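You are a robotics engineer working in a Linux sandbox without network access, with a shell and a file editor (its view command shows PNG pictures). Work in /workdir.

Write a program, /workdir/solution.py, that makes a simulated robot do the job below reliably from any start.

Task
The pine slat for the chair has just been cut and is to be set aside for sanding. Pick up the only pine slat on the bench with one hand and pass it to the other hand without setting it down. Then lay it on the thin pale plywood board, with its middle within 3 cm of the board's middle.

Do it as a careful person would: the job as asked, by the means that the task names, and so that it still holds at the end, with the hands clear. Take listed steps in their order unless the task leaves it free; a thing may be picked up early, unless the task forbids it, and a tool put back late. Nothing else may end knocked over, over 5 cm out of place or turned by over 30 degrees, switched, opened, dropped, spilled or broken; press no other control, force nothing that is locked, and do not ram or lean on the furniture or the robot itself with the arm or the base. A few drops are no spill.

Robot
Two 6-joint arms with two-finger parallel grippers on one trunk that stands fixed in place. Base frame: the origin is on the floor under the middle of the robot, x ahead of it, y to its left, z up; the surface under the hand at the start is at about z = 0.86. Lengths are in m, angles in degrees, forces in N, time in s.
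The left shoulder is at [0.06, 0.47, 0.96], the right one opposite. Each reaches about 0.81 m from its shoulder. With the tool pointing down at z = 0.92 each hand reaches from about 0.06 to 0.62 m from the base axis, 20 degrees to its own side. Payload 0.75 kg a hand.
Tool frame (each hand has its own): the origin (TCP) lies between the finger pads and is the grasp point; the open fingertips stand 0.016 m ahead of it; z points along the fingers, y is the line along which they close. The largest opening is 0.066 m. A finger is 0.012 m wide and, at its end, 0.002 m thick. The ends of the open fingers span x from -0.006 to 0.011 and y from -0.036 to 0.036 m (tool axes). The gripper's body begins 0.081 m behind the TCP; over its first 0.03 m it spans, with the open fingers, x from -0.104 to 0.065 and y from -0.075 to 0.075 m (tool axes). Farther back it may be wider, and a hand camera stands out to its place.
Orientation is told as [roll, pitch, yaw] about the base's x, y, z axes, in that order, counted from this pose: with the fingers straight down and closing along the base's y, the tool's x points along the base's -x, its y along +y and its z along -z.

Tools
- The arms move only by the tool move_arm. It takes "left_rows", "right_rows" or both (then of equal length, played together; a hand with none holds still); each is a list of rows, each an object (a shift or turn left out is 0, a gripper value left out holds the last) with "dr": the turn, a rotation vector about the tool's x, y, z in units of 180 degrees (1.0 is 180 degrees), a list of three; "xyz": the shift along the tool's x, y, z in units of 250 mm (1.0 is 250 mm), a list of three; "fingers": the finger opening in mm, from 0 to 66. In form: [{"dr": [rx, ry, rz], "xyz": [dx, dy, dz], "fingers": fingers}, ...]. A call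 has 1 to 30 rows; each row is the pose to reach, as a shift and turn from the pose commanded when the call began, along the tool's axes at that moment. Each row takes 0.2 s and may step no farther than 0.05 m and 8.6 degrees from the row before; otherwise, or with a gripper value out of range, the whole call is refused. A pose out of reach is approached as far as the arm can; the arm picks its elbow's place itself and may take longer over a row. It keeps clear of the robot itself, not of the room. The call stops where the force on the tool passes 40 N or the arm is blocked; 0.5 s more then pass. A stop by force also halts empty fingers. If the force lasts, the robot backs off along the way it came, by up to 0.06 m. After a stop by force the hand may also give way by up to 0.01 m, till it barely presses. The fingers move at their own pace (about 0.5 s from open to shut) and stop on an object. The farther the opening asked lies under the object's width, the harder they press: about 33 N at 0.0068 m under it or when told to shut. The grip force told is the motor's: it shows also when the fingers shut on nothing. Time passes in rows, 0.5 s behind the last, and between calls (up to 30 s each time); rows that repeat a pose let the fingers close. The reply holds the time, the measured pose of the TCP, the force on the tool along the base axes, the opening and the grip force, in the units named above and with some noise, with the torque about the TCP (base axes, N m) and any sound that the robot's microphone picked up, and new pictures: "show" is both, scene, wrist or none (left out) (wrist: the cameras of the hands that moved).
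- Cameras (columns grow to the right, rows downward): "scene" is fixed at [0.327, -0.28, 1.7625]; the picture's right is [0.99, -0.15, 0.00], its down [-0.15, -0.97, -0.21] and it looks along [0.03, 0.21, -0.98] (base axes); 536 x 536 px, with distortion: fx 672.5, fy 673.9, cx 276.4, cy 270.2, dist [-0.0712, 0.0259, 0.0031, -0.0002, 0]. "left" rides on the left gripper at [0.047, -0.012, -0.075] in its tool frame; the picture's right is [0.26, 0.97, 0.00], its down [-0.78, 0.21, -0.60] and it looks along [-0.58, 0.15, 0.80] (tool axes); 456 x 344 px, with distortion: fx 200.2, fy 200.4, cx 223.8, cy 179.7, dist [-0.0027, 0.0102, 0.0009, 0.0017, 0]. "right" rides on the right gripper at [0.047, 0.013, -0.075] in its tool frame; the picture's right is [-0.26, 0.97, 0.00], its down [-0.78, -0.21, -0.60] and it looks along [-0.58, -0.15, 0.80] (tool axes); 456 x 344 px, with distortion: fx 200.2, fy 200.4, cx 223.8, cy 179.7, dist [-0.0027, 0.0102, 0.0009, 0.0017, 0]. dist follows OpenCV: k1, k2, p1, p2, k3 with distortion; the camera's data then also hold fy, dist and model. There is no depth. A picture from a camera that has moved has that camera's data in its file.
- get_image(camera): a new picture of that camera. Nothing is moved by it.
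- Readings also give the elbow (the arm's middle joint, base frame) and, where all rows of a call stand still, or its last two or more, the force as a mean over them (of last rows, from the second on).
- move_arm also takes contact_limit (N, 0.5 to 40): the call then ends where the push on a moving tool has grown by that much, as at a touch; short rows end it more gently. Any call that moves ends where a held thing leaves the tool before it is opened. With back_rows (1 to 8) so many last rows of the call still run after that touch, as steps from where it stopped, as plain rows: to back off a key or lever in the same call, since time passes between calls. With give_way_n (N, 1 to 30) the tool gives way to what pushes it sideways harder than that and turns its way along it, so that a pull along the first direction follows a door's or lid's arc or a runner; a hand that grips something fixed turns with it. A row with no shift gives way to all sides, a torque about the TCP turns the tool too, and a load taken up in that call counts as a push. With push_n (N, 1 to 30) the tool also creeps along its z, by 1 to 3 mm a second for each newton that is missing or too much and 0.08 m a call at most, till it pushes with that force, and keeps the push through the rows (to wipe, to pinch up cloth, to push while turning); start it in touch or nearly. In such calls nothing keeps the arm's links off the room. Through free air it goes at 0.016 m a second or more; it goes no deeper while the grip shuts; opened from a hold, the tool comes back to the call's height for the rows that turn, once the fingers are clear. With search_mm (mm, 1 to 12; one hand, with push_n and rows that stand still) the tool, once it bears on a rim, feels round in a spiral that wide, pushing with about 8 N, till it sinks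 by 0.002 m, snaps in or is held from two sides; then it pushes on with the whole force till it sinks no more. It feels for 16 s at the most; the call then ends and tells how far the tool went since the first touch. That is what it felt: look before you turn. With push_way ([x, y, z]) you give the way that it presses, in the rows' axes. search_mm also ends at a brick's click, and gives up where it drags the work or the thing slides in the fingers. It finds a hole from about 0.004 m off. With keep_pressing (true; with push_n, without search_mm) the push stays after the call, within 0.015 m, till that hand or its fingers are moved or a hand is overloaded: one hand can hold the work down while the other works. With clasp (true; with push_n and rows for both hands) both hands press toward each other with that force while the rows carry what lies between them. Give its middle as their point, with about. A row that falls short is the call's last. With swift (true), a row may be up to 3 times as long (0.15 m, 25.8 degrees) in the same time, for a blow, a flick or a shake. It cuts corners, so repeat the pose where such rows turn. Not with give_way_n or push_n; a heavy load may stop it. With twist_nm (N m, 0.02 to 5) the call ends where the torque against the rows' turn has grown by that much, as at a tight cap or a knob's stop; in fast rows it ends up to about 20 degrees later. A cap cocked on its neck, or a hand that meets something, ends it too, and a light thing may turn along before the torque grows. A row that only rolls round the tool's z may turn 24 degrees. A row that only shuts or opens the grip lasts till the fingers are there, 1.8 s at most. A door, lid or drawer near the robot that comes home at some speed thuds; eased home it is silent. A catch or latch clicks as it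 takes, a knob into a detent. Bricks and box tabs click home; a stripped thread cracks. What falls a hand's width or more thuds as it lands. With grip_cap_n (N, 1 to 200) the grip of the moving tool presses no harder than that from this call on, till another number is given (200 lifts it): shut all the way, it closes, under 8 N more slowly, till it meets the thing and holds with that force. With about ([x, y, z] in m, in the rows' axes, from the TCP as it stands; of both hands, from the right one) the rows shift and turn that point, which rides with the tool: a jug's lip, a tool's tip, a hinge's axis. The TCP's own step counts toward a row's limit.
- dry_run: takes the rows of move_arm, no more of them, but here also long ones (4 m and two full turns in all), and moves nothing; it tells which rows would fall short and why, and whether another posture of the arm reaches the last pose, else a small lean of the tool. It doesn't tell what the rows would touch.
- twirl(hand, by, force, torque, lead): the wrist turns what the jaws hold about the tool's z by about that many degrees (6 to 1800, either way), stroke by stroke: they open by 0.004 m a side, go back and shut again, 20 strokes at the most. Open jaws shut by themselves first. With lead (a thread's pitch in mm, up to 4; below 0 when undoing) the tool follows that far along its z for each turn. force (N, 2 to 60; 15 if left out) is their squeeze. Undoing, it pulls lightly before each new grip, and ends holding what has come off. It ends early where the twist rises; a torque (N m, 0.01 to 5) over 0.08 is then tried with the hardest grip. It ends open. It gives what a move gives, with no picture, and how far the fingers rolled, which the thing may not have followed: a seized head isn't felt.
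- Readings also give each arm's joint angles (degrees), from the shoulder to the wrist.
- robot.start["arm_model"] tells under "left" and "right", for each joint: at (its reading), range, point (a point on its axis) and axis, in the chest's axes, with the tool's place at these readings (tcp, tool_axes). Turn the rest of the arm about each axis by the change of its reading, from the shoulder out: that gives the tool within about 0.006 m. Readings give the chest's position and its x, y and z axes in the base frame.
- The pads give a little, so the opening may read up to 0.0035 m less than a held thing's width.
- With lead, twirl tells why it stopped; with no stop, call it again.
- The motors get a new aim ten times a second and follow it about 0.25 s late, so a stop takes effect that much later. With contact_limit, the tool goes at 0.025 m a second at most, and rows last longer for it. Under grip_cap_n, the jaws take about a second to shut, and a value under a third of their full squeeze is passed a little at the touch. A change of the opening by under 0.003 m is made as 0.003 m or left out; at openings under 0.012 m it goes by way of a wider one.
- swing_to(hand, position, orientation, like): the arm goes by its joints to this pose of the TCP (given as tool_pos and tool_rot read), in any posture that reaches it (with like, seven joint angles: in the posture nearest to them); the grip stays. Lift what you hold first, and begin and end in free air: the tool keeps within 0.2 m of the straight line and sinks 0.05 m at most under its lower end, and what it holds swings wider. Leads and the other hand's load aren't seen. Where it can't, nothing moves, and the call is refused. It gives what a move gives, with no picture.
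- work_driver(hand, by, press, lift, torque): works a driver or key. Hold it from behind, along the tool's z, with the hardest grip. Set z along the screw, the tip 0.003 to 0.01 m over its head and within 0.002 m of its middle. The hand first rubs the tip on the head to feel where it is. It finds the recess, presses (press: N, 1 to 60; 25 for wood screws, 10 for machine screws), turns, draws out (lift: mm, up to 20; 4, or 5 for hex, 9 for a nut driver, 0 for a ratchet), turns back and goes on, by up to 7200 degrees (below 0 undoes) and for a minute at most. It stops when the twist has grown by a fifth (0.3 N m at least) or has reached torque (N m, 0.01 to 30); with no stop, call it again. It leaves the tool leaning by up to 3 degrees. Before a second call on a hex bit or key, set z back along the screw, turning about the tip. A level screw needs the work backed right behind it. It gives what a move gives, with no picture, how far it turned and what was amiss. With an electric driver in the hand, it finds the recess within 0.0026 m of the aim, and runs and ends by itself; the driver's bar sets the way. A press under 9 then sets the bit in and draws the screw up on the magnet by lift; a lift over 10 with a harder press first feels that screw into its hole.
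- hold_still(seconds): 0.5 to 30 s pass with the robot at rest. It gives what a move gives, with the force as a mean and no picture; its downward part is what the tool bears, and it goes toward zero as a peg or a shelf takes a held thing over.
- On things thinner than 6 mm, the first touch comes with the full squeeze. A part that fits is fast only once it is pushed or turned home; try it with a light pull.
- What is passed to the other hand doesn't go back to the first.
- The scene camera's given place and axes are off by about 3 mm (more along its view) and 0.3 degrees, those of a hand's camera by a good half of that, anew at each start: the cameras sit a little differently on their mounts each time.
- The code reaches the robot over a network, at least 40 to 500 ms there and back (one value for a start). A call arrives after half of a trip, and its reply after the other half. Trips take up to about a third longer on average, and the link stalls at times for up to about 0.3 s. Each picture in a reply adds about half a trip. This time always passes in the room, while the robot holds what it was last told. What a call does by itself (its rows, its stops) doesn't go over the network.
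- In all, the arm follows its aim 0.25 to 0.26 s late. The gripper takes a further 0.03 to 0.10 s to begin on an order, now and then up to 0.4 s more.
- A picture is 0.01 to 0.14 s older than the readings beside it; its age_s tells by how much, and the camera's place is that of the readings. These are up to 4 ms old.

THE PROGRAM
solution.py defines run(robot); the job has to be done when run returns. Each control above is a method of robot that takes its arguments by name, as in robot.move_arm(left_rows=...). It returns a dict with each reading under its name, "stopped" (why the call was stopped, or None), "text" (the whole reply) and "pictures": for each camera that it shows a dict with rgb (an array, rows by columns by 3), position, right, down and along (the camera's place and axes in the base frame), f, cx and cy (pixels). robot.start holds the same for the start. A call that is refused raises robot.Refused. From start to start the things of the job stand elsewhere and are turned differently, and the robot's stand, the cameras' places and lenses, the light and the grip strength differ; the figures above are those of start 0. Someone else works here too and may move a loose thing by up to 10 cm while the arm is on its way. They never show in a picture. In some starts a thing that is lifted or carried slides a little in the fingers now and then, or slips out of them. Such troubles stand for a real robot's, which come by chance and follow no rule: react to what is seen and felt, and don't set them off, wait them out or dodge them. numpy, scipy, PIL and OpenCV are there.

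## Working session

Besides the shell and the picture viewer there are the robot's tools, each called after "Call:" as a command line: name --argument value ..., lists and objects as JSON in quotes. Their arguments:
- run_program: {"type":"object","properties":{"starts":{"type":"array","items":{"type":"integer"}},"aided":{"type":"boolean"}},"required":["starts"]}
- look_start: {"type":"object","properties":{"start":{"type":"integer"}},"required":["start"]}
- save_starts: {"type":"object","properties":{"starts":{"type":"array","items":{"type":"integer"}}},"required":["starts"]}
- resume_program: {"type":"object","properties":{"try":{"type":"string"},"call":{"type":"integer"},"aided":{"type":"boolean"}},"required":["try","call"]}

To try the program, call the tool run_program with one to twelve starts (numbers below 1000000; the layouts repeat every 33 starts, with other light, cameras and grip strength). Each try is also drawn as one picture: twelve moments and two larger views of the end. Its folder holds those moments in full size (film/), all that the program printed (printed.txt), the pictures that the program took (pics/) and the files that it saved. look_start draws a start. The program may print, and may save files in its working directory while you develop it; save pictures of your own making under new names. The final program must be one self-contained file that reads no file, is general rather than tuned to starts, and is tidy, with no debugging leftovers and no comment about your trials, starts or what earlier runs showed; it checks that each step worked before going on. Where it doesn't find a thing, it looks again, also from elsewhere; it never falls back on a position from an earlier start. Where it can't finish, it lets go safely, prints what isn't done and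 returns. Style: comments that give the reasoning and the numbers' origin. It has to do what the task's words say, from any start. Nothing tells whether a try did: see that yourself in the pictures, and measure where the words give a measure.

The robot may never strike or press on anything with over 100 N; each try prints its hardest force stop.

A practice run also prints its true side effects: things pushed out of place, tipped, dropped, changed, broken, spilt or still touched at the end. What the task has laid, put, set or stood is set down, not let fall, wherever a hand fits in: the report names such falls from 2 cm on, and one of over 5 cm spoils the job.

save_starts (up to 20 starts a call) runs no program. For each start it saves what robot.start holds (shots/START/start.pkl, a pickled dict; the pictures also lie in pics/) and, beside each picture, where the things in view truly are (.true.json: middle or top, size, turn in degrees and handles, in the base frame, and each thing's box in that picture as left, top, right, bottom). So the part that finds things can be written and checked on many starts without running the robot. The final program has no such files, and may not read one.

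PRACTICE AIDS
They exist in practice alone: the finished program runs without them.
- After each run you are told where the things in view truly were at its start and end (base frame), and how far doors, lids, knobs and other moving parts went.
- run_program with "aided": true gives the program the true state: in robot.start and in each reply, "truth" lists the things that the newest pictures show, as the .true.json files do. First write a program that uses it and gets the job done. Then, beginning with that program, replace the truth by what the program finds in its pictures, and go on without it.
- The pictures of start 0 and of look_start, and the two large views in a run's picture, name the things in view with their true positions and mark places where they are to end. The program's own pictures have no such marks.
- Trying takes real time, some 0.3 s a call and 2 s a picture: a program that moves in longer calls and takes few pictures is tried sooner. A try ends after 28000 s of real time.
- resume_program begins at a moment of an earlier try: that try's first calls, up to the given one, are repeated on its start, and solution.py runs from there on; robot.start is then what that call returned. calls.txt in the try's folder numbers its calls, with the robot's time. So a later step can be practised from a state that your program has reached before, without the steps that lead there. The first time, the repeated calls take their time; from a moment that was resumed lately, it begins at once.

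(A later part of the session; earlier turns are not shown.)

```bash
cd /workdir && wc -l dev/src.py dev/debug.py && cat dev/build.sh && sed -n 1,420p dev/src.py
```

```text
  693 dev/src.py
   62 dev/debug.py
  755 total
cd /workdir; cat dev/src.py dev/debug.py > solution.py; python3 -c "import solution"
"""Pick up the pine slat, pass it to the other hand and lay it on the plywood board."""
from itertools import chain, permutations

import cv2
import numpy as np
from scipy.spatial.transform import Rotation

BENCH_Z = 0.86
SLAT = np.array([0.30, 0.038, 0.020])
BOARD = np.array([0.27, 0.14, 0.009])

SIDE = {"left": 1.0, "right": -1.0}
SHOULDER = {hand: np.array([0.06, 0.47 * side, 0.96]) for hand, side in SIDE.items()}
HAND_LENGTH = 0.20
EASY_REACH = 0.575
FULL_REACH = 0.598
OPEN, SHUT = 66, 0
TOOL_DOWN = np.diag([-1.0, 1.0, -1.0])
UP = np.array([0.0, 0.0, 1.0])

LEAN = 30.0
OFFSET = 0.062
CARRY_Z = 0.96
TRAVEL_Z = 1.06
CELL = 0.003
MAP_MIDDLE = np.array([0.5, 0.0])
MAP_CELLS = 380
YELLOW, LIGHT, WOOD, BLIND = range(4)
HOVER = 0.04
CLEAR = 0.58
SPOTS = [(0.48, 0.0), (0.52, -0.18), (0.45, 0.12), (0.5, -0.34), (0.62, -0.1)]


class Setback(Exception):
    """A step did not work; the job can go on after a fresh look."""


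class Stuck(Exception):
    """The job cannot be finished."""


# ---------------------------------------------------------------- geometry

def turn(axis, degrees):
    return Rotation.from_euler(axis, degrees, degrees=True).as_matrix()


def unit(v):
    return v / np.maximum(np.linalg.norm(v, axis=-1, keepdims=True), 1e-9)


def ramp(value, low, high):
    return np.clip((value - low) / (high - low), 0, 1)


def wrap(degrees):
    return (degrees + 180) % 360 - 180


class Pose:
    """A place and three axes (the columns of a matrix)."""

    def __init__(self, place, axes):
        self.place = np.asarray(place, float)
        self.axes = axes

    def __matmul__(self, other):
        return Pose(self.point(other.place), self.axes @ other.axes)

    def inverse(self):
        return Pose(-self.place @ self.axes, self.axes.T)

    def point(self, local):
        return self.place + np.asarray(local) @ self.axes.T

    def local(self, point):
        return (point - self.place) @ self.axes

    def shifted(self, by):
        return Pose(self.place + by, self.axes)

    def reversed(self):
        return Pose(self.place, self.axes @ turn("z", 180))

    @property
    def yaw(self):
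        return np.degrees(np.arctan2(self.axes[1, 0], self.axes[0, 0]))


def level(xy, z, yaw):
    return Pose([xy[0], xy[1], z], turn("z", yaw))


def apart(one, other):
    return np.linalg.norm((one.place - other.place)[:2])


def grip_pose(size, offset=OFFSET, lean=LEAN):
    tip = 0.016 * np.cos(np.radians(lean)) + 0.011 * np.sin(np.radians(lean))
    height = max(-size[2] / 2 + tip + 0.001, size[2] / 2 - 0.003)
    return Pose([-offset, 0, height], turn("y", -lean) @ TOOL_DOWN)


def wrist_of(hand, tool):
    return tool.place - HAND_LENGTH * tool.axes[:, 2] - SHOULDER[hand]


def stretch(hand, tool):
    return np.linalg.norm(wrist_of(hand, tool))


def twist(hand, tool):
    wrist = wrist_of(hand, tool)
    heading = np.degrees(np.arctan2(-tool.axes[0, 1], tool.axes[1, 1]))
    return wrap(heading - np.degrees(np.arctan2(wrist[1], wrist[0])))


def drawn_in(hand, tool):
    wrist = wrist_of(hand, tool)
    excess = np.hypot(*wrist[:2]) - np.sqrt(EASY_REACH ** 2 - wrist[2] ** 2)
    return tool.shifted(-max(excess, 0) * unit(wrist * [1, 1, 0]))


def lookout(hand, spot):
    return drawn_in(hand, level(spot, BENCH_Z, -80 * SIDE[hand]) @ Pose([-0.20, 0.02 * -SIDE[hand], 0.24], turn("y", -32) @ TOOL_DOWN))


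def strain(hand, tool):
    reach = stretch(hand, tool)
    return (200 * max(reach - EASY_REACH, 0) + 2000 * max(reach - FULL_REACH, 0)
            + max(abs(twist(hand, tool)) - 100, 0) / 5)


# ---------------------------------------------------------------- seeing

class Sighting:
    def __init__(self, pose, size, sides=(0, 0), ends=(0, 0)):
        self.pose, self.size = pose, size
        self.sides, self.ends = np.array(sides, float), np.array(ends, float)

    def quality(self):
        return self.sides.prod() ** (1 / 3) * np.maximum(self.ends, 0.1).prod() ** (1 / 6)


def wood_edge(inside, outside, deep, far):
    colour = np.maximum(inside[..., YELLOW] - outside[..., YELLOW], 0)
    shade = np.abs(inside[..., LIGHT] - outside[..., LIGHT])
    step = np.maximum(colour / (colour + 0.03), 0.8 * shade / (shade + 0.10))
    strength = (step + 0.3 * (1 - far[..., WOOD])) / 1.3 * (0.15 + 0.85 * deep[..., WOOD])
    blind = np.maximum(inside[..., BLIND], outside[..., BLIND])
    return strength * (1 - blind) + 0.3 * blind


def resting(pose, size, board):
    """The level pose of a thing that lies there, on the board or on the bench."""
    on_board = board and np.all(np.abs(board.local(pose.place)[:2]) < BOARD[:2] / 2)
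    return level(pose.place, BENCH_Z + (BOARD[2] if on_board else 0) + size[2] / 2, pose.yaw)


class View:
    def __init__(self, picture, steady):
        self.picture = picture
        self.steady = steady
        self.board = None
        axes = np.array([picture["right"], picture["down"], picture["along"]], float)
        self.camera = Pose(picture["position"], axes.T)
        logs = np.log(cv2.GaussianBlur(picture["rgb"].astype(np.float32), (0, 0), 0.9) + 10)
        red, green, blue = cv2.split(logs)
        light = logs.mean(axis=2)
        light -= np.percentile(light, 85)
        yellow = (green - blue) - 0.5 * (red - green)
        yellow -= np.percentile(yellow[light > -0.35], 25)
        wood = ramp(yellow, 0.02, 0.05) * ramp(light, -0.9, -0.6)
        self.layers = np.dstack([yellow, light, wood, ramp(-light, 1.0, 1.4)]).astype(np.float32)

    def project(self, points):
        pic = self.picture
        local = self.camera.local(points)
        depth = np.maximum(local[..., 2], 1e-3)
        x, y = local[..., 0] / depth, local[..., 1] / depth
        k1, k2, p1, p2, k3 = pic["dist"]
        r2 = np.minimum(x * x + y * y, 2.0)
        gain = 1 + r2 * (k1 + r2 * (k2 + r2 * k3))
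        column = pic["f"] * (x * gain + 2 * p1 * x * y + p2 * (r2 + 2 * x * x)) + pic["cx"]
        row = pic["fy"] * (y * gain + p1 * (r2 + 2 * y * y) + 2 * p2 * x * y) + pic["cy"]
        return np.stack([column, row], axis=-1)

    def shows(self, pixels, margin=0):
        last = np.array(self.layers.shape[1::-1]) - 1
        return np.all((pixels >= margin) & (pixels <= last - margin), axis=-1)

    def sample(self, pixels):
        grid = pixels.reshape(-1, pixels.shape[-2], 2).astype(np.float32)
        values = cv2.remap(self.layers, grid, None, cv2.INTER_LINEAR, borderMode=cv2.BORDER_REPLICATE)
        return values.reshape(pixels.shape[:-1] + (-1,))

    def from_above(self, z):
        steps = (np.arange(MAP_CELLS) - MAP_CELLS / 2) * CELL
        x, y = np.meshgrid(MAP_MIDDLE[0] + steps, MAP_MIDDLE[1] + steps)
        points = np.dstack([x, y, np.full_like(x, z)])
        pixels = self.project(points)
        steep = unit(self.camera.place - points)[..., 2] > np.cos(np.radians(57))
        return self.sample(pixels) * (self.shows(pixels) & steep)[..., None].astype(np.float32)

    def outline(self, places, axes, size, along, stations):
        across = 1 - along
        sign = np.array([1.0, -1.0])
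        eye = np.einsum("nij,ni->nj", axes, self.camera.place - places)
        face_seen = eye[:, across, None] * sign > size[across] / 2
        points = np.zeros((len(places), 2, len(stations), 3))
        points[..., along] = stations
        points[..., across] = sign[:, None] * size[across] / 2
        points[..., 2] = np.where(face_seen, -size[2] / 2, size[2] / 2)[..., None]
        return self.project(places[:, None, None] + points @ axes.transpose(0, 2, 1)[:, None])

    def edge_strength(self, pixels, gap):
        outward = unit(pixels[:, :, -1] - pixels[:, :, 0])[..., ::-1] * [1, -1]
        middle = pixels.mean(axis=2)
        outward *= np.sign(np.sum(outward * (middle - middle[:, ::-1]), axis=-1, keepdims=True))
        samples = (self.sample(pixels + reach * outward[:, :, None]) for reach in (-gap, gap, -gap - 2, gap + 3))
        return (wood_edge(*samples) * self.shows(pixels)).mean(axis=2)

    def fit(self, guess, size, spread, pivot=0.0, span=(-1.0, 1.0)):
        """spread: along, across, up (m), roll, pitch, yaw (deg)"""
        inner = size[0] / 2 - 0.02
        line = np.linspace(max(span[0], -inner), min(span[1], inner), 200)
        pixels = self.project(guess.point(np.outer(line, [1, 0, 0]) + UP * size[2] / 2))
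        seen = self.shows(pixels, margin=8)
        if seen.sum() < 20:
            return Sighting(guess, size)
        run = np.r_[0, np.cumsum(np.linalg.norm(np.diff(pixels[seen], axis=0), axis=1) ** 0.7)]
        stations = np.interp(np.linspace(0, run[-1], 24), run, line[seen]), np.linspace(-0.4, 0.4, 7) * size[1]
        end_weights = 0.15 * (np.abs(span[::-1]) > size[0] / 2)
        arm = np.array([pivot, 0, 0])
        scale = np.r_[spread[:3], np.radians(spread[3:])]

        def poses(trials):
            change = trials * scale
            axes = guess.axes @ Rotation.from_rotvec(change[:, 3:]).as_matrix()
            return guess.point(arm + change[:, :3]) - axes @ arm, axes

        def edges(trials, gap):
            boxes = poses(trials)
            return [self.edge_strength(self.outline(*boxes, size, along, stations[along]), gap) for along in (0, 1)]

        def ranked(trials, gap):
            sides, ends = edges(trials, gap)
            merit = np.sqrt(sides.prod(axis=1)) + ends @ end_weights - 0.004 * np.sum(trials ** 2, axis=1)
            return trials[np.argsort(-merit)]

        rng = np.random.default_rng(0)
        trials = rng.normal(0, 1.5, (3000, 6)) * (scale > 0)
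        coarse = (7, 6, 5, 4) if not self.steady else ()
        for gap in coarse + (3, 2.5, 2, 1.5, 1.5, 1.5, 1.5):
            best = ranked(trials, gap)[:80]
            a, b, c = best[rng.integers(0, 80, (3, 700))]
            trials = np.vstack([best, a + 0.6 * (b - c) + rng.normal(0, 0.004 * gap, a.shape) * (scale > 0)])
        slid = np.tile(best[:10].mean(axis=0), (200, 1))
        slid[:, 0] = np.linspace(-3, 3, 200)
        winner = ranked(slid, 1.5)[:1]
        (place,), (axes,) = poses(winner)
        (sides,), (ends,) = edges(winner, 2)
        return Sighting(Pose(place, axes), size, sides, ends)

    def candidates(self, size, count=5):
        layers = self.from_above(BENCH_Z + size[2])
        length, width = (int(round(s / CELL)) for s in size[:2])
        half = MAP_CELLS / 2
        peaks = []
        for yaw in range(-90, 90, 2):
            turned = cv2.warpAffine(layers, cv2.getRotationMatrix2D((half, half), yaw, 1), layers.shape[:2])
            found = []
            for axis, run, offset in ((0, (length, 1), width // 2), (1, (1, width), length // 2)):
                mean = cv2.blur(turned, (5, 1) if axis == 0 else (1, 5))
                slack = 3 if self.steady else 3 + 2 * (offset // 10)
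                for sign in (1, -1):
                    edge = cv2.blur(wood_edge(*(np.roll(mean, sign * cells, axis) for cells in (1, -1, 2, -2))), run)
                    edge = cv2.dilate(edge, np.ones((slack, 1) if axis == 0 else (1, slack)))
                    found.append(np.roll(edge, -sign * offset, axis))
            match = np.sqrt(np.abs(found[0] * found[1])) + 0.2 * (found[2] + found[3])
            match *= cv2.blur(turned[..., WOOD], (length, width))
            row, column = np.unravel_index(match.argmax(), match.shape)
            xy = MAP_MIDDLE + turn("z", yaw)[:2, :2] @ ((np.array([column, row]) - half) * CELL)
            peaks.append((match[row, column], level(xy, BENCH_Z + size[2] / 2, yaw)))
        poses = []
        for _, pose in sorted(peaks, key=lambda peak: -peak[0]):
            if not any(apart(pose, other) < 0.012 and abs(pose.yaw - other.yaw) < 7 for other in poses):
                poses.append(pose)
        return poses[:count]

    def find(self, size, hint=None):
        spread = (0.008, 0.005, 0, 0, 0, 2) if self.steady else (0.012, 0.01, 0.01, 2.5, 2.5, 3)
        fits = [self.fit(resting(pose, size, self.board), size, spread)
                for pose in self.candidates(size) + ([hint] if hint else [])]
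        return max(fits, key=Sighting.quality)

    def settle_on(self, board):
        """Returns the board's level pose"""
        upright = Rotation.from_rotvec(np.cross(board.axes[:, 2], UP)).as_matrix()
        ray = upright @ (board.place - self.camera.place)
        z = BENCH_Z + BOARD[2] / 2
        self.camera = Pose([*self.camera.place[:2], z - ray[2]], upright @ self.camera.axes)
        self.board = level(self.camera.place + ray, z, board.yaw)
        self.steady = True
        known = np.zeros(self.layers.shape[:2], np.uint8)
        for along in (0, 1):
            stations = np.linspace(-0.5, 0.5, 9) * BOARD[along]
            edges = self.outline(self.board.place[None], self.board.axes[None], BOARD, along, stations)[0]
            cv2.polylines(known, list(np.round(edges).astype(np.int32)), False, 1, thickness=5)
        self.layers[known > 0, BLIND] = 1
        return self.board


# ---------------------------------------------------------------- moving

class Arms:
    def __init__(self, robot):
        self.robot = robot
        self.reading = robot.start
        self.holder = None
        self.held_width = 0.0

    def tool(self, hand):
        angles = self.reading[hand + "_tool_rot"]
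        return Pose(self.reading[hand + "_tool_pos"], turn("xyz", angles) @ TOOL_DOWN)

    def width(self, hand):
        return self.reading[hand + "_gripper_width"]

    def look(self, camera):
        hand, show = (camera, "wrist") if camera in SIDE else ("left", "scene")
        self.reading = self.robot.move_arm(**{hand + "_rows": [{"xyz": [0, 0, 0]}]}, show=show)
        self.check_load()
        return View(self.reading["pictures"][camera], steady=camera not in SIDE)

    def send(self, goals, step=0.045, **options):
        """One call toward the goals. Returns why it stopped, or None."""
        ways = {}
        for hand, goal in goals.items():
            way = self.tool(hand).inverse() @ goal
            ways[hand] = way.place, Rotation.from_matrix(way.axes).as_rotvec()
        steps = max(max(np.linalg.norm(shift), np.linalg.norm(spin) * 0.33) for shift, spin in ways.values()) / step
        paces = [1.0] if steps <= 0.5 else [0.3, 0.7] + [1.0] * int(np.ceil(max(steps - 2, 0))) + [0.7, 0.3]
        shares = (np.cumsum(paces) / np.sum(paces))[:30]
        rows = {hand + "_rows": [{"xyz": (share * shift / 0.25).tolist(), "dr": (share * spin / np.pi).tolist()}
                                 for share in shares] for hand, (shift, spin) in ways.items()}
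        self.reading = self.robot.move_arm(**rows, **options)
        self.check_load()
        return self.reading["stopped"]

    def nudge(self, hand, shift):
        """Returns how far the hand followed"""
        before = self.tool(hand)
        self.send({hand: before.shifted(shift)}, step=0.01)
        return self.tool(hand).place - before.place

    def miss(self, hand, goal):
        way = self.tool(hand).inverse() @ goal
        return max(np.linalg.norm(way.place), 0.1 * Rotation.from_matrix(way.axes).magnitude())

    def move(self, goals, within=0.02, step=0.045):
        stops = 0
        for _ in range(3):
            stop = self.send(goals, step)
            if stop:
                stops += 1
                if stops > 1:
                    raise Setback(stop)
            elif all(self.miss(hand, goal) < within for hand, goal in goals.items()):
                return
        if any(self.miss(hand, goal) > max(within, 0.02) for hand, goal in goals.items()):
            raise Setback("the arm did not get to its goal")

    def grips(self, hand, width):
        return abs(self.width(hand) - width) < 0.006

    def check_load(self):
        if self.holder and not self.grips(self.holder, self.held_width):
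            self.holder = None
            raise Setback("the slat has slipped out of the fingers")

    def fingers(self, hand, opening):
        self.reading = self.robot.move_arm(**{hand + "_rows": [{"fingers": opening}] * 4})


# ---------------------------------------------------------------- the job

class Job:
    def __init__(self, robot):
        self.arms = Arms(robot)
        self.size = SLAT
        self.grip = None
        self.board = None
        self.scene_is_clear = True
        self.giver, self.taker = "right", "left"
        self.passed = False
        self.laid = None
        self.refused_yaws = []

    # -- looking round

    def rise(self, hand, z):
        tool = self.arms.tool(hand)
        if tool.place[2] < z - 0.02:
            self.arms.move({hand: drawn_in(hand, tool.shifted(UP * (z - tool.place[2])))}, within=0.03, step=0.03)

    def park(self, hands):
        places = {hand: Pose([0.29, SIDE[hand] * 0.40, 1.10], TOOL_DOWN) for hand in hands}
        places = {hand: place for hand, place in places.items() if self.arms.miss(hand, place) > 0.04}
        for hand in places:
            self.rise(hand, TRAVEL_Z)
        if places:
            self.arms.move(places, within=0.04)

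    def hand_views(self, spots):
        for spot in spots:
            place = lookout(self.giver, spot)
            if self.arms.miss(self.giver, place) > 0.03:
                self.arms.move({self.giver: place}, within=0.03)
            yield self.arms.look(self.giver)
```

```bash
cd /workdir && sed -n 420,700p dev/src.py; cat dev/debug.py; cat dev/res.py
```

```text
            yield self.arms.look(self.giver)

    def spot_board(self, view):
        from_scene = view.steady
        seen = view.find(BOARD, self.board)
        if not convincing(seen, self.board, 0.52) or (from_scene and FORCE_WRIST):
            return False
        self.board = view.settle_on(seen.pose)
        self.scene_is_clear = from_scene
        return True

    def spot_slat(self, view):
        seen = view.find(SLAT, self.laid)
        if seen.quality() < CLEAR and not self.laid:
            on_edge = view.find(SLAT[[0, 2, 1]])
            seen = on_edge if on_edge.quality() > seen.quality() + 0.1 else seen
        return seen

    def survey(self):
        """Find the board and, unless it is held, the slat."""
        self.park(SIDE)
        board_seen, sightings = False, []
        for view in chain([self.arms.look("scene")], self.hand_views(([self.board.place] if self.board else []) + SPOTS)):
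            board_seen = self.spot_board(view) or board_seen
            if board_seen and self.arms.holder:
                return None
            if board_seen:
                seen = self.spot_slat(view)
                if convincing(seen, self.laid, CLEAR):
                    return seen
                sightings.append(seen)
        best = max(sightings, key=Sighting.quality, default=None)
        if best and convincing(best, None, 0.45):
            return best
        raise Stuck("the slat was not found" if board_seen else "the board was not found")

    # -- gripping

    def sight(self, hand, slat, grip, spread):
        seen = self.arms.look(hand).fit(slat, self.size, spread, grip.place[0], (-1.0, 0.04 if self.arms.holder else 1.0))
        if seen.sides.min() < 0.3 or seen.sides.mean() < 0.38:
            raise Setback(f"the {hand} hand's camera does not show the slat where it should be")
        if not self.arms.holder and seen.ends[0] < 0.25:
            raise Setback("the slat's far end is not where it was")
        return seen

    def take(self, hand, slat, grip):
        arms = self.arms
        standoff = slat @ Pose([-0.155, 0, grip.place[2] + 0.07], grip.axes)
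        arms.move({hand: drawn_in(hand, standoff.shifted(UP * max(TRAVEL_Z - standoff.place[2], 0)))}, within=0.04)
        arms.move({hand: standoff}, within=0.012)
        seen = self.sight(hand, slat, grip, (0.015, 0.012, 0.010, 2, 4, 4))
        if arms.holder:
            grip = grip.shifted([-max(slat.local(seen.pose.place)[0] - 0.008, 0), 0, 0])
        elif seen.ends[1] < 0.25:
            raise Setback("the slat's near end is not where it was")
        slat = seen.pose
        for height, low, high in ((0.035, [-0.01, -0.005, -0.012], [0.01, 0.005, 0.012]),
                                  (0.0, [-0.01, -0.007, -0.008], [0.01, 0.007, 0.003])):
            aim = grip.shifted([-0.3 * height, 0, height])
            goal = slat @ aim
            for _ in range(5):
                if arms.send({hand: goal}, step=0.025):
                    raise Setback(f"the {hand} hand was stopped on its way to the slat")
                seen = self.sight(hand, slat, grip, (0.010, 0.005, 0.004, 1.5, 2.5, 2))
                slat = seen.pose.shifted(seen.pose.axes[:, 0] * seen.pose.local(slat.place)[0])
                error = slat.local(arms.tool(hand).place) - aim.place
                astray = (error < low) | (error > high)
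                if not astray.any():
                    break
                goal = arms.tool(hand).shifted(-slat.axes @ (error * astray))
            else:
                raise Setback(f"the {hand} hand does not come to rest round the slat")
        arms.fingers(hand, SHUT)
        if not arms.grips(hand, self.size[1]):
            raise Setback(f"the {hand} hand did not get hold of the slat")
        arms.holder, arms.held_width = hand, self.size[1]
        self.grip = Pose([slat.local(arms.tool(hand).place)[0], 0, grip.place[2]], grip.axes)

    def held_slat(self):
        return self.arms.tool(self.arms.holder) @ self.grip.inverse()

    def regard_grip(self):
        hand = self.arms.holder
        view = self.arms.look(hand)
        seen = view.fit(self.held_slat(), self.size, (0.01, 0.0015, 0.003, 1.5, 5, 1), self.grip.place[0])
        if seen.sides.min() > 0.35:
            grip = seen.pose.inverse() @ self.arms.tool(hand)
            self.grip = Pose([self.grip.place[0], *grip.place[1:]], grip.axes)

    def carry(self, slat, within=0.012):
        self.arms.move({self.arms.holder: slat @ self.grip}, within, step=0.03)

    def pick(self, hand, slat):
        options = [(pose, grip_pose(self.size, offset, lean), abs(offset - OFFSET) * 60 + abs(lean - LEAN) / 6)
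                   for pose in (slat, slat.reversed()) for offset in (0.05, OFFSET, 0.075, 0.09)
                   for lean in (LEAN, 35, 40)]
        slat, grip, _ = min(options, key=lambda o: o[2] + strain(hand, o[0] @ o[1]))
        if stretch(hand, slat @ grip) > FULL_REACH + 0.005:
            raise Stuck(f"the slat is out of the {hand} hand's reach")
        self.take(hand, slat, grip)
        self.laid = None
        tool = self.arms.tool(hand)
        self.arms.move({hand: drawn_in(hand, tool.shifted(UP * (CARRY_Z - slat.place[2])))}, step=0.02)
        self.regard_grip()

    def let_go(self, hand):
        arms = self.arms
        if arms.holder == hand:
            arms.holder = None
        for _ in range(3):
            if arms.width(hand) < 0.063:
                arms.fingers(hand, OPEN)
        tool = arms.tool(hand)
        if tool.place[2] < TRAVEL_Z - 0.02:
            arms.move({hand: drawn_in(hand, tool.shifted(-0.04 * tool.axes[:, 2] + 0.04 * UP))}, within=0.03, step=0.02)

    # -- the handover

    def meeting_place(self, grip):
        side = SIDE[self.taker]
        wished = self.board.place[:2] - [0, 0.14 * side]

        def cost(slat):
            return (strain(self.giver, slat @ self.grip) + strain(self.taker, (slat.reversed() @ grip).shifted(0.03 * UP))
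                    + 20 * np.linalg.norm(slat.place[:2] - wished))

        return min((level((x, y), CARRY_Z, 90 * side) for x in np.arange(0.30, 0.55, 0.01)
                    for y in np.arange(-0.2, 0.2, 0.01)), key=cost)

    def hand_over(self):
        grip = grip_pose(self.size)
        meeting = self.meeting_place(grip)
        self.carry(meeting)
        self.regard_grip()
        if self.arms.miss(self.giver, meeting @ self.grip) > 0.012:
            self.carry(meeting)
        self.take(self.taker, self.held_slat().reversed(), grip)
        self.passed = True
        self.let_go(self.giver)
        self.park([self.giver])
        self.regard_grip()

    # -- laying down

    def overhang(self, slat, tool):
        axis = np.argmax(np.abs(self.board.axes[1, :2]))
        outward = self.board.axes[:, axis] * np.sign(SIDE[self.arms.holder] * self.board.axes[1, axis])
        body = tool.point([[x, y, -0.081] for x in (0, 0.065) for y in (-0.075, 0.075)])
        corners = slat.point([[x * self.size[0], y * self.size[1], 0] for x in (-0.5, 0.5) for y in (-0.5, 0.5)])
        return np.max((np.vstack([body, corners]) - self.board.place) @ outward) - BOARD[axis] / 2

    def resting_place(self, grip):
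        def cost(option):
            slat, untidiness = option
            tool = slat @ grip
            refused = sum(max(10 - abs(wrap(slat.yaw - yaw)), 0) / 2 for yaw in self.refused_yaws)
            return (untidiness + refused + strain(self.arms.holder, tool.shifted(HOVER * UP))
                    + 150 * max(self.overhang(slat, tool) + 0.025, 0))

        places = ((level(self.board.point([0, shift, 0]), 0, self.board.yaw + askew), abs(wrap(2 * askew)) / 20 + abs(shift) * 160)
                  for askew in np.arange(0, 360, 2.5) for shift in (-0.006, 0, 0.006))
        return min(((resting(place, self.size, self.board), untidiness) for place, untidiness in places), key=cost)[0]

    def watch(self, slat, spread):
        """Where the held slat truly is"""
        before = self.board
        views = chain([self.arms.look("scene")] if self.scene_is_clear else [], self.hand_views([before.place]))
        view = next((view for view in views if self.spot_board(view)), None)
        if view is None:
            self.survey()
        if view is None or apart(self.board, before) > 0.025:
            self.refused_yaws.clear()
            raise Setback("the board is not where it was")
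        seen = view.fit(slat, self.size, spread, self.grip.place[0])
        return seen.pose if seen.sides.min() > 0.25 and apart(seen.pose, slat) < 0.04 else slat

    def touch_down(self, z):
        arms, hand = self.arms, self.arms.holder
        arms.nudge(hand, UP * min(z - arms.tool(hand).place[2], 0))
        lag = 0.0
        for _ in range(8):
            sunk = -arms.nudge(hand, -0.008 * UP)[2]
            lag = lag + 0.008 - sunk if sunk < 0.004 else max(0.008 - sunk, 0)
            if lag > 0.011:
                break
        arms.nudge(hand, lag * UP)
        return arms.tool(hand).place[2] < z + 0.015

    def lay_down(self):
        arms, hand = self.arms, self.arms.holder
        flat = grip_pose(self.size, -self.grip.place[0])
        goal = self.resting_place(flat)
        on_board = goal.place - self.board.place
        self.refused_yaws.append(goal.yaw)
        slope = ((goal @ flat) @ self.grip.inverse()).axes[2, 0]
        hover = HOVER + max(-slope * (self.size[0] / 2 - flat.place[0]), slope * (self.size[0] / 2 + flat.place[0]))
        tool = goal @ flat
        arms.move({hand: drawn_in(hand, tool.shifted(UP * max(CARRY_Z - goal.place[2], hover + 0.02)))}, step=0.03)
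        arms.move({hand: tool.shifted(hover * UP)}, within=0.012, step=0.03)
        felt = self.held_slat()
        seen = self.watch(felt.shifted(-0.005 * UP), (0.012, 0.010, 0.005, 0, 3, 3))
        for _ in range(3):
            bias = (seen.place - felt.place) * [1, 1, 0]
            tool = level(self.board.place + on_board - bias, goal.place[2], goal.yaw) @ flat
            arms.move({hand: tool.shifted(hover * UP)}, within=0.006, step=0.03)
            if not self.touch_down(tool.place[2]):
                raise Setback("the hand met something above the board")
            self.grip, hover = flat, HOVER
            felt = self.held_slat()
            seen = self.watch(level(felt.place + bias, goal.place[2], felt.yaw), (0.010, 0.008, 0, 0, 0, 3))
            if apart(seen, self.board) < 0.016:
                break
        self.refused_yaws.clear()
        self.laid = seen
        self.let_go(hand)

    def recover(self):
        for hand in SIDE:
            if hand != self.arms.holder:
                self.let_go(hand)
                self.park([hand])
        if self.arms.holder:
            self.rise(self.arms.holder, CARRY_Z + 0.05)
            self.regard_grip()

    def advance(self):
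        if not self.arms.holder:
            seen = self.survey()
            if self.laid and apart(seen.pose, self.board) < 0.025:
                self.park(SIDE)
                return True
            self.size = seen.size
            slat = resting(seen.pose, self.size, self.board)
            if not self.passed:
                self.giver, self.taker = min(permutations(SIDE), key=lambda hands: (
                    np.linalg.norm(slat.place - SHOULDER[hands[0]]) + np.linalg.norm(self.board.place - SHOULDER[hands[1]])))
            hand = self.taker if self.passed else self.giver
            self.park([other for other in SIDE if other != hand])
            self.pick(hand, slat)
        if not self.passed:
            self.hand_over()
        self.lay_down()
        return False

    def do(self):
        troubled = False
        for _ in range(MAX_ROUNDS):
            try:
                if troubled:
                    self.recover()
                    troubled = False
                if self.advance():
                    return
            except Setback as setback:
                print("Setback:", setback)
                troubled = True
        raise Stuck("too many setbacks")


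def convincing(seen, hint, bar):
    return seen.quality() > (0.38 if hint and apart(seen.pose, hint) < 0.02 else bar)


FORCE_WRIST = False
MAX_ROUNDS = 5


def run(robot):
    try:
        Job(robot).do()
        print("Done.")
    except Stuck as trouble:
        print("Not done:", trouble)


# ======== development logging (not part of the final program) ========
import pickle as _pk, sys as _sys
_LOG=[]; _STATE={}
np.set_printoptions(precision=1,suppress=True,linewidth=220)
def _who(n=3):
    f=_sys._getframe(2); names=[]
    while f and len(names)<n:
        if f.f_code.co_name not in ('send','move','look','<listcomp>','<genexpr>','nudge','run','_call','do','sight'): names.append(f.f_code.co_name)
        f=f.f_back
    return '<'.join(names[:2])
def _tr(r):
    o=''
    for t in r.get('truth') or []:
        if 'pine slat' in t['name']: o+=f" S{t['centre']} y{t['yaw']} t{t['tilt']}"
        if 'plywood shim' in t['name'] and t['centre']!=_STATE.get('b'): o+=f" B{t['centre']} y{t['yaw']}"; _STATE['b']=t['centre']
    return o
class _Rec:
    def __init__(s,robot): s._r=robot; s.start=robot.start; s.Refused=robot.Refused; s.n=0
    def __getattr__(s,name):
        def _call(**kw):
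            r=getattr(s._r,name)(**kw); s.n+=1; _STATE['n']=s.n; _STATE['r']=r
            _LOG.append(('call',s.n,name,_who(),kw,{k:v for k,v in r.items() if k!='pictures'}))
            if name=='move_arm' and kw.get('show')=='scene': print(f'{s.n:3d} scene',_tr(r))
            elif name=='move_arm' and 'show' in kw and not r['stopped']:
                if 'hand_views' in _who(): print(f'{s.n:3d} handview',_tr(r))
            elif name=='move_arm':
                o=f"{s.n:3d} t{r['time_s']:.0f} {_who()}"
                for h in ('left','right'):
                    if h+'_rows' in kw: o+=f" {h[0].upper()}x{len(kw[h+'_rows'])} {np.array(r[h+'_tool_pos'])*1000} {np.array(r[h+'_tool_rot'])} F{np.array(r[h+'_contact_force'])} w{r[h+'_gripper_width']*1000:.1f} g{r[h+'_grip_force']:.0f}"
                print(o+_tr(r)+(' STOP '+r['stopped'] if r['stopped'] else ''))
            elif name=='get_image' and r.get('truth') and kw['camera']=='scene': print(f'{s.n:3d} scene',_tr(r))
            return r
        return _call
_fit=View.fit
def _lfit(self,guess,size,spread,pivot=0.0,span=(-1.0,1.0),**kw):
    f=_fit(self,guess,size,spread,pivot,span,**kw)
    cam=[c for c,p in _STATE['r'].get('pictures',{}).items() if p is self.picture]; cam=cam[0] if cam else '?'
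    d=guess.inverse()@f.pose; a=np.array([pivot,0,0])
    o=f"{_STATE['n']:3d}    fit {cam} {'B' if size[1]>0.1 else 'S'} {_who()} sides{f.sides*100} ends{f.ends*100} d{(d.point(a)-a)*1000} ypr{Rotation.from_matrix(d.axes).as_euler('ZYX',degrees=True)}"
    if cam in SIDE:
        r=_STATE['r']; t=f.pose.inverse()@Pose(r[cam+'_tool_pos'],turn('xyz',r[cam+'_tool_rot'])@TOOL_DOWN)
        o+=f" tcp{t.place*1000} {Rotation.from_matrix(t.axes@TOOL_DOWN).as_euler('ZYX',degrees=True)}"
    else: o+=f" at{f.pose.place*1000} {f.pose.yaw:.1f}"
    if not _who().startswith('find'): print(o)
    pic={k:v for k,v in self.picture.items() if k!='rgb'}; pic['cam']=(self.camera.place,self.camera.axes); pic['steady']=self.steady; pic['board']=self.board and (self.board.place,self.board.axes)
    _LOG.append(('fit',_STATE['n'],cam,_who(),pic,(guess.place,guess.axes),size,spread,pivot,span,(f.pose.place,f.pose.axes),f.sides,f.ends,kw))
    return f
View.fit=_lfit
_find=View.find
def _lfind(self,size,hint=None):
    f=_find(self,size,hint); _LOG.append(('find',_STATE['n'],size,hint and (hint.place,hint.axes),(f.pose.place,f.pose.axes),f.sides,f.ends)); print(f"{_STATE['n']:3d}    find {'scene' if self.picture is _STATE['r']['pictures'].get('scene') else 'hand'} {size*1000} q{f.quality():.2f} sides{f.sides*100} ends{f.ends*100} at{f.pose.place*1000} {f.pose.yaw:.1f}"); return f
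View.find=_lfind
_run=run
def run(robot):
    import contextlib
    with open('trace.txt','w') as _f, contextlib.redirect_stdout(_f):
        try: _run(_Rec(robot))
        finally: _pk.dump(_LOG,open('log.pkl','wb'))
    for l in open('trace.txt'):
        if l.startswith(('Setback','Not done','Done')): print(l.strip()[:150])
import sys,glob,pickle,re,numpy as np
lo=int(sys.argv[1]); hi=int(sys.argv[2]) if len(sys.argv)>2 else 9999
for run in sorted(glob.glob('runs/*')):
    if not lo<=int(run.split('/')[1].split('_')[0])<=hi: continue
    tr=open(run+'/trace.txt').read().splitlines()
    log=pickle.load(open(run+'/log.pkl','rb')); calls=[e for e in log if e[0]=='call']
    t=calls[-1][5].get('truth') or []; o=''
    s=[x for x in t if 'pine slat' in x['name']]; b=[x for x in t if 'plywood shim' in x['name']]
    if s and b: o=f"true {((np.array(s[0]['centre'])-b[0]['centre'])*1000).round(0)} askew {(s[0]['yaw']-b[0]['yaw'])%180-90:.0f} tilt {s[0]['tilt']}"
    f=[l for l in tr if ' find ' in l][-2:]; q=[re.search(r'q([\d.]+)',l).group(1) for l in f]
    F=max(np.linalg.norm(c[5][h+'_contact_force']) for c in calls for h in('left','right'))
    stops=[f"{c[1]}:{c[5]['stopped'][-60:] if 'changed by as much' not in c[5]['stopped'] else 'touch'}" for c in calls if c[5]['stopped']]
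    print(run[5:],len(calls),'calls',o,'q',q,'Fmax %.0f'%F,stops,[l[:70] for l in tr if l.startswith(('Setback','Not done','Done'))])
```

```bash
cd /workdir && sh dev/build.sh && ls runs | tail -5
```

```text
010_start13
010_start21
010_start42
010_start84
010_start91
```

Call:
run_program --starts '[91,42,98,26,30,16]' --aided true

```text
start 91: the program ran to its end; ended at 143 s after 52 calls; force stops 0; side effects: none; picture: runs/011_start91/film.png
truly, at the start (base frame, m): rough cut pine slat middle [0.47, -0.166, 0.87], turned -22.0 degrees; plywood shim middle [0.413, 0.015, 0.864], turned -93.0 degrees; spare clamp pad middle [0.525, 0.187, 0.974], turned -65.0 degrees; steel lacing needle middle [0.629, -0.618, 0.863], turned 90.0 degrees; white pail middle [0.63, 0.228, 0.903], turned -90.0 degrees; filler tub lid middle [0.632, 0.365, 0.972], turned -60.0 degrees; wood filler tub middle [0.632, 0.365, 0.917], turned -60.0 degrees; lacing cord middle [0.751, -0.712, 0.863]; pine offcut middle [0.715, -0.9, 0.87], turned -70.0 degrees
truly, at the end (base frame, m): rough cut pine slat middle [0.417, 0.007, 0.879], turned -169.0 degrees; plywood shim middle [0.413, 0.015, 0.864], turned -93.0 degrees; spare clamp pad middle [0.525, 0.187, 0.974], turned -65.0 degrees; filler tub lid middle [0.632, 0.365, 0.972], turned -60.0 degrees; rubbing alcohol bottle middle [0.61, 0.475, 0.939], turned -55.0 degrees; wood filler tub middle [0.632, 0.365, 0.917], turned -60.0 degrees; white pail middle [0.63, 0.228, 0.903], turned -90.0 degrees
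truly, parts that move: toolbox latch turns from 0 (shut) to 100 (open) degrees: 0 at the start, 0 to 0 on the way, 0 at the end; toolbox handle turns from 0 (shut) to 90 (open) degrees: -0 at the start, -0 to -0 on the way, -0 at the end; toolbox lid turns from 0 (shut) to 105 (open) degrees: -0 at the start, -0 to -0 on the way, -0 at the end
Done.

start 42: the program ran to its end; ended at 253 s after 114 calls; force stops 2, the hardest at 44 N; side effects: held slat is still touched; held slat does not stay where it was left; picture: runs/011_start42/film.png
truly, at the start (base frame, m): rough cut pine slat middle [0.478, -0.208, 0.87], turned -22.0 degrees; plywood shim middle [0.455, -0.005, 0.864], turned 107.0 degrees; spare clamp pad middle [0.525, 0.188, 0.974], turned -65.0 degrees; white pail middle [0.63, 0.228, 0.903], turned -90.0 degrees; filler tub lid middle [0.632, 0.365, 0.972], turned -60.0 degrees; wood filler tub middle [0.632, 0.365, 0.917], turned -60.0 degrees; steel lacing needle middle [0.629, -0.618, 0.863], turned 90.0 degrees; bar clamp middle [0.737, 0.371, 1.029], turned 39.0 degrees; bar clamp jaw middle [0.729, 0.365, 0.934], slid to -0.0006 (shut -0.016, open 0.227); bar clamp middle [0.757, 0.347, 1.027], turned 35.0 degrees; bar clamp jaw middle [0.748, 0.341, 0.928], slid to -0.0006 (shut -0.01, open 0.23); grey shop rag middle [0.748, 0.034, 0.874], its own corners [[0.674, 0.096, 0.88], [0.727, 0.035, 0.861], [0.785, -0.052, 0.861], [0.824, 0.068, 0.872]], 40% lying open; bar clamp screw handle middle [0.763, 0.393, 0.983], turned to 0.0 degrees (shut -180.0, open 1440.0)
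truly, at the end (base frame, m): rough cut pine slat middle [0.445, 0.007, 0.916], turned -165.0 degrees; plywood shim middle [0.455, -0.005, 0.864], turned 107.0 degrees; spare clamp pad middle [0.525, 0.188, 0.974], turned -65.0 degrees; white pail middle [0.63, 0.228, 0.903], turned -90.0 degrees; grey shop rag middle [0.748, 0.034, 0.874], its own corners [[0.674, 0.096, 0.88], [0.727, 0.035, 0.861], [0.785, -0.052, 0.861], [0.824, 0.068, 0.872]], 40% lying open; wood filler tub middle [0.632, 0.365, 0.917], turned -60.0 degrees; filler tub lid middle [0.632, 0.365, 0.972], turned -60.0 degrees
truly, parts that move: bar clamp jaw slides from -16 (shut) to 227 (open) mm: -0.6 at the start, -0.6 to -0.6 on the way, -0.6 at the end; bar clamp jaw slides from -10 (shut) to 230 (open) mm: -0.6 at the start, -0.6 to -0.6 on the way, -0.6 at the end; bar clamp screw handle turns from -180 (shut) to 1440 (open) degrees: 0 at the start, 0 to 0 on the way, 0 at the end; toolbox latch turns from 0 (shut) to 100 (open) degrees: 0 at the start, 0 to 0 on the way, 0 at the end; toolbox handle turns from 0 (shut) to 90 (open) degrees: -0 at the start, -0 to -0 on the way, -0 at the end
Setback: the right hand did not get hold of the slat
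Setback: the right hand did not get hold of the slat
Setback: the board is not where it was
Setback: the board is not where it was
Setback: the board is not where it was
Not done: too many setbacks

start 98: the program ran to its end; ended at 229 s after 80 calls; force stops 0; side effects: none; picture: runs/011_start98/film.png
truly, at the start (base frame, m): rough cut pine slat middle [0.579, -0.199, 0.87], turned -22.0 degrees; plywood shim middle [0.43, 0.032, 0.864], turned 100.0 degrees; spare clamp pad middle [0.525, 0.238, 0.974], turned -65.0 degrees; steel lacing needle middle [0.629, -0.568, 0.863], turned 90.0 degrees; white pail middle [0.63, 0.278, 0.903], turned -90.0 degrees; filler tub lid middle [0.632, 0.415, 0.972], turned -60.0 degrees; wood filler tub middle [0.632, 0.415, 0.917], turned -60.0 degrees; pine offcut middle [0.715, -0.85, 0.87], turned -70.0 degrees
truly, at the end (base frame, m): rough cut pine slat middle [0.445, 0.021, 0.879], turned -157.0 degrees; plywood shim middle [0.43, 0.033, 0.864], turned 100.0 degrees; spare clamp pad middle [0.525, 0.238, 0.974], turned -65.0 degrees; alcohol bottle cap middle [0.61, 0.525, 1.014], turned -55.0 degrees; steel lacing needle middle [0.629, -0.568, 0.863], turned 90.0 degrees; filler tub lid middle [0.632, 0.415, 0.972], turned -60.0 degrees; rubbing alcohol bottle middle [0.61, 0.525, 0.939], turned -55.0 degrees; vacuum nozzle middle [0.83, -0.105, 0.887], turned -90.0 degrees; wood filler tub middle [0.632, 0.415, 0.917], turned -60.0 degrees; toolbox latch middle [0.613, 0.643, 1.009], turned to 0.0 degrees (shut 0.0, open 100.0); white pail middle [0.63, 0.278, 0.903], turned -90.0 degrees; toolbox handle middle [0.617, 0.708, 1.072], turned to -0.0 degrees (shut 0.0, open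 90.0)
truly, parts that move: toolbox latch turns from 0 (shut) to 100 (open) degrees: 0 at the start, 0 to 0 on the way, 0 at the end; toolbox handle turns from 0 (shut) to 90 (open) degrees: -0 at the start, -0 to -0 on the way, -0 at the end
Not done: the slat was not found

start 26: the program ran to its end; ended at 115 s after 51 calls; force stops 0; side effects: none; picture: runs/011_start26/film.png
truly, at the start (base frame, m): rough cut pine slat middle [0.599, -0.216, 0.87], turned -22.0 degrees; plywood shim middle [0.535, 0.005, 0.864], turned -124.0 degrees; spare clamp pad middle [0.575, 0.188, 0.974], turned -65.0 degrees; white pail middle [0.68, 0.228, 0.903], turned -90.0 degrees; steel lacing needle middle [0.679, -0.618, 0.863], turned 90.0 degrees; filler tub lid middle [0.682, 0.365, 0.972], turned -60.0 degrees; wood filler tub middle [0.682, 0.365, 0.917], turned -60.0 degrees
truly, at the end (base frame, m): rough cut pine slat middle [0.538, -0.001, 0.879], turned 157.0 degrees; plywood shim middle [0.534, 0.002, 0.864], turned -124.0 degrees; spare clamp pad middle [0.575, 0.188, 0.974], turned -65.0 degrees; filler tub lid middle [0.682, 0.365, 0.972], turned -60.0 degrees; wood filler tub middle [0.682, 0.365, 0.917], turned -60.0 degrees
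truly, parts that move: toolbox latch turns from 0 (shut) to 100 (open) degrees: 0 at the start, 0 to 0 on the way, 0 at the end; bar clamp jaw slides from -16 (shut) to 227 (open) mm: -0.6 at the start, -0.6 to -0.6 on the way, -0.6 at the end; bar clamp jaw slides from -10 (shut) to 230 (open) mm: -0.6 at the start, -0.6 to -0.6 on the way, -0.6 at the end
Done.

start 30: the program ran to its end; ended at 82 s after 42 calls; force stops 0; side effects: none; picture: runs/011_start30/film.png
truly, at the start (base frame, m): rough cut pine slat middle [0.694, -0.2, 0.87], turned -22.0 degrees; plywood shim middle [0.438, 0.057, 0.864], turned 99.0 degrees; spare clamp pad middle [0.575, 0.187, 0.974], turned -65.0 degrees; steel lacing needle middle [0.679, -0.618, 0.863], turned 90.0 degrees; filler tub lid middle [0.682, 0.365, 0.972], turned -60.0 degrees; white pail middle [0.68, 0.228, 0.903], turned -90.0 degrees; wood filler tub middle [0.682, 0.365, 0.917], turned -60.0 degrees; alcohol bottle cap middle [0.66, 0.475, 1.014], turned -55.0 degrees; rubbing alcohol bottle middle [0.66, 0.475, 0.939], turned -55.0 degrees
truly, at the end (base frame, m): rough cut pine slat middle [0.443, 0.054, 0.879], turned -159.0 degrees; plywood shim middle [0.437, 0.061, 0.864], turned 98.0 degrees; spare clamp pad middle [0.575, 0.187, 0.974], turned -65.0 degrees; filler tub lid middle [0.682, 0.365, 0.972], turned -60.0 degrees; rubbing alcohol bottle middle [0.66, 0.475, 0.939], turned -55.0 degrees; wood filler tub middle [0.682, 0.365, 0.917], turned -60.0 degrees
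truly, parts that move: toolbox latch turns from 0 (shut) to 100 (open) degrees: 0 at the start, 0 to 0 on the way, 0 at the end
Done.

start 16: the program ran to its end; ended at 105 s after 52 calls; force stops 0; side effects: none; picture: runs/011_start16/film.png
truly, at the start (base frame, m): rough cut pine slat middle [0.468, -0.104, 0.87], turned -22.0 degrees; plywood shim middle [0.454, 0.062, 0.864], turned -90.0 degrees; spare clamp pad middle [0.475, 0.188, 0.974], turned -65.0 degrees; filler tub lid middle [0.582, 0.365, 0.972], turned -60.0 degrees; white pail middle [0.58, 0.228, 0.903], turned -90.0 degrees; wood filler tub middle [0.582, 0.365, 0.917], turned -60.0 degrees; rubbing alcohol bottle middle [0.56, 0.475, 0.939], turned -55.0 degrees; bar clamp middle [0.687, 0.371, 1.029], turned 39.0 degrees; bar clamp jaw middle [0.679, 0.365, 0.934], slid to -0.0006 (shut -0.016, open 0.227); bar clamp middle [0.707, 0.347, 1.027], turned 35.0 degrees; bar clamp jaw middle [0.698, 0.341, 0.928], slid to -0.0006 (shut -0.01, open 0.23); bar clamp screw handle middle [0.713, 0.393, 0.983], turned to 0.0 degrees (shut -180.0, open 1440.0); grey shop rag middle [0.698, 0.034, 0.874], its own corners [[0.624, 0.096, 0.88], [0.677, 0.035, 0.861], [0.735, -0.052, 0.861], [0.774, 0.068, 0.872]], 40% lying open; bar clamp screw handle middle [0.735, 0.366, 0.977], turned to 0.0 degrees (shut -180.0, open 1440.0); white spray bottle middle [0.686, 0.441, 0.994], turned -128.0 degrees; spindle middle [0.713, 0.393, 0.918], slid to 0.0 (shut -0.002, open 0.013)
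truly, at the end (base frame, m): rough cut pine slat middle [0.458, 0.061, 0.879], turned -170.0 degrees; plywood shim middle [0.452, 0.07, 0.864], turned -91.0 degrees; spare clamp pad middle [0.475, 0.188, 0.974], turned -65.0 degrees; filler tub lid middle [0.582, 0.365, 0.972], turned -60.0 degrees; wood filler tub middle [0.582, 0.365, 0.917], turned -60.0 degrees; white pail middle [0.58, 0.228, 0.903], turned -90.0 degrees
truly, parts that move: bar clamp jaw slides from -16 (shut) to 227 (open) mm: -0.6 at the start, -0.6 to -0.6 on the way, -0.6 at the end; bar clamp jaw slides from -10 (shut) to 230 (open) mm: -0.6 at the start, -0.6 to -0.6 on the way, -0.6 at the end; bar clamp screw handle turns from -180 (shut) to 1440 (open) degrees: 0 at the start, 0 to 0 on the way, 0 at the end; bar clamp screw handle turns from -180 (shut) to 1440 (open) degrees: 0 at the start, 0 to 0 on the way, 0 at the end; spindle slides from -2 (shut) to 13 (open) mm: 0 at the start, 0 to 0 on the way, 0 at the end; toolbox latch turns from 0 (shut) to 100 (open) degrees: 0 at the start, 0 to 0 on the way, 0 at the end; toolbox lid turns from 0 (shut) to 105 (open) degrees: -0 at the start, -0 to -0 on the way, -0 at the end; white spray bottle trigger turns from 0 (shut) to 22 (open) degrees: -0 at the start, -0 to -0 on the way, -0 at the end
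Done.
```

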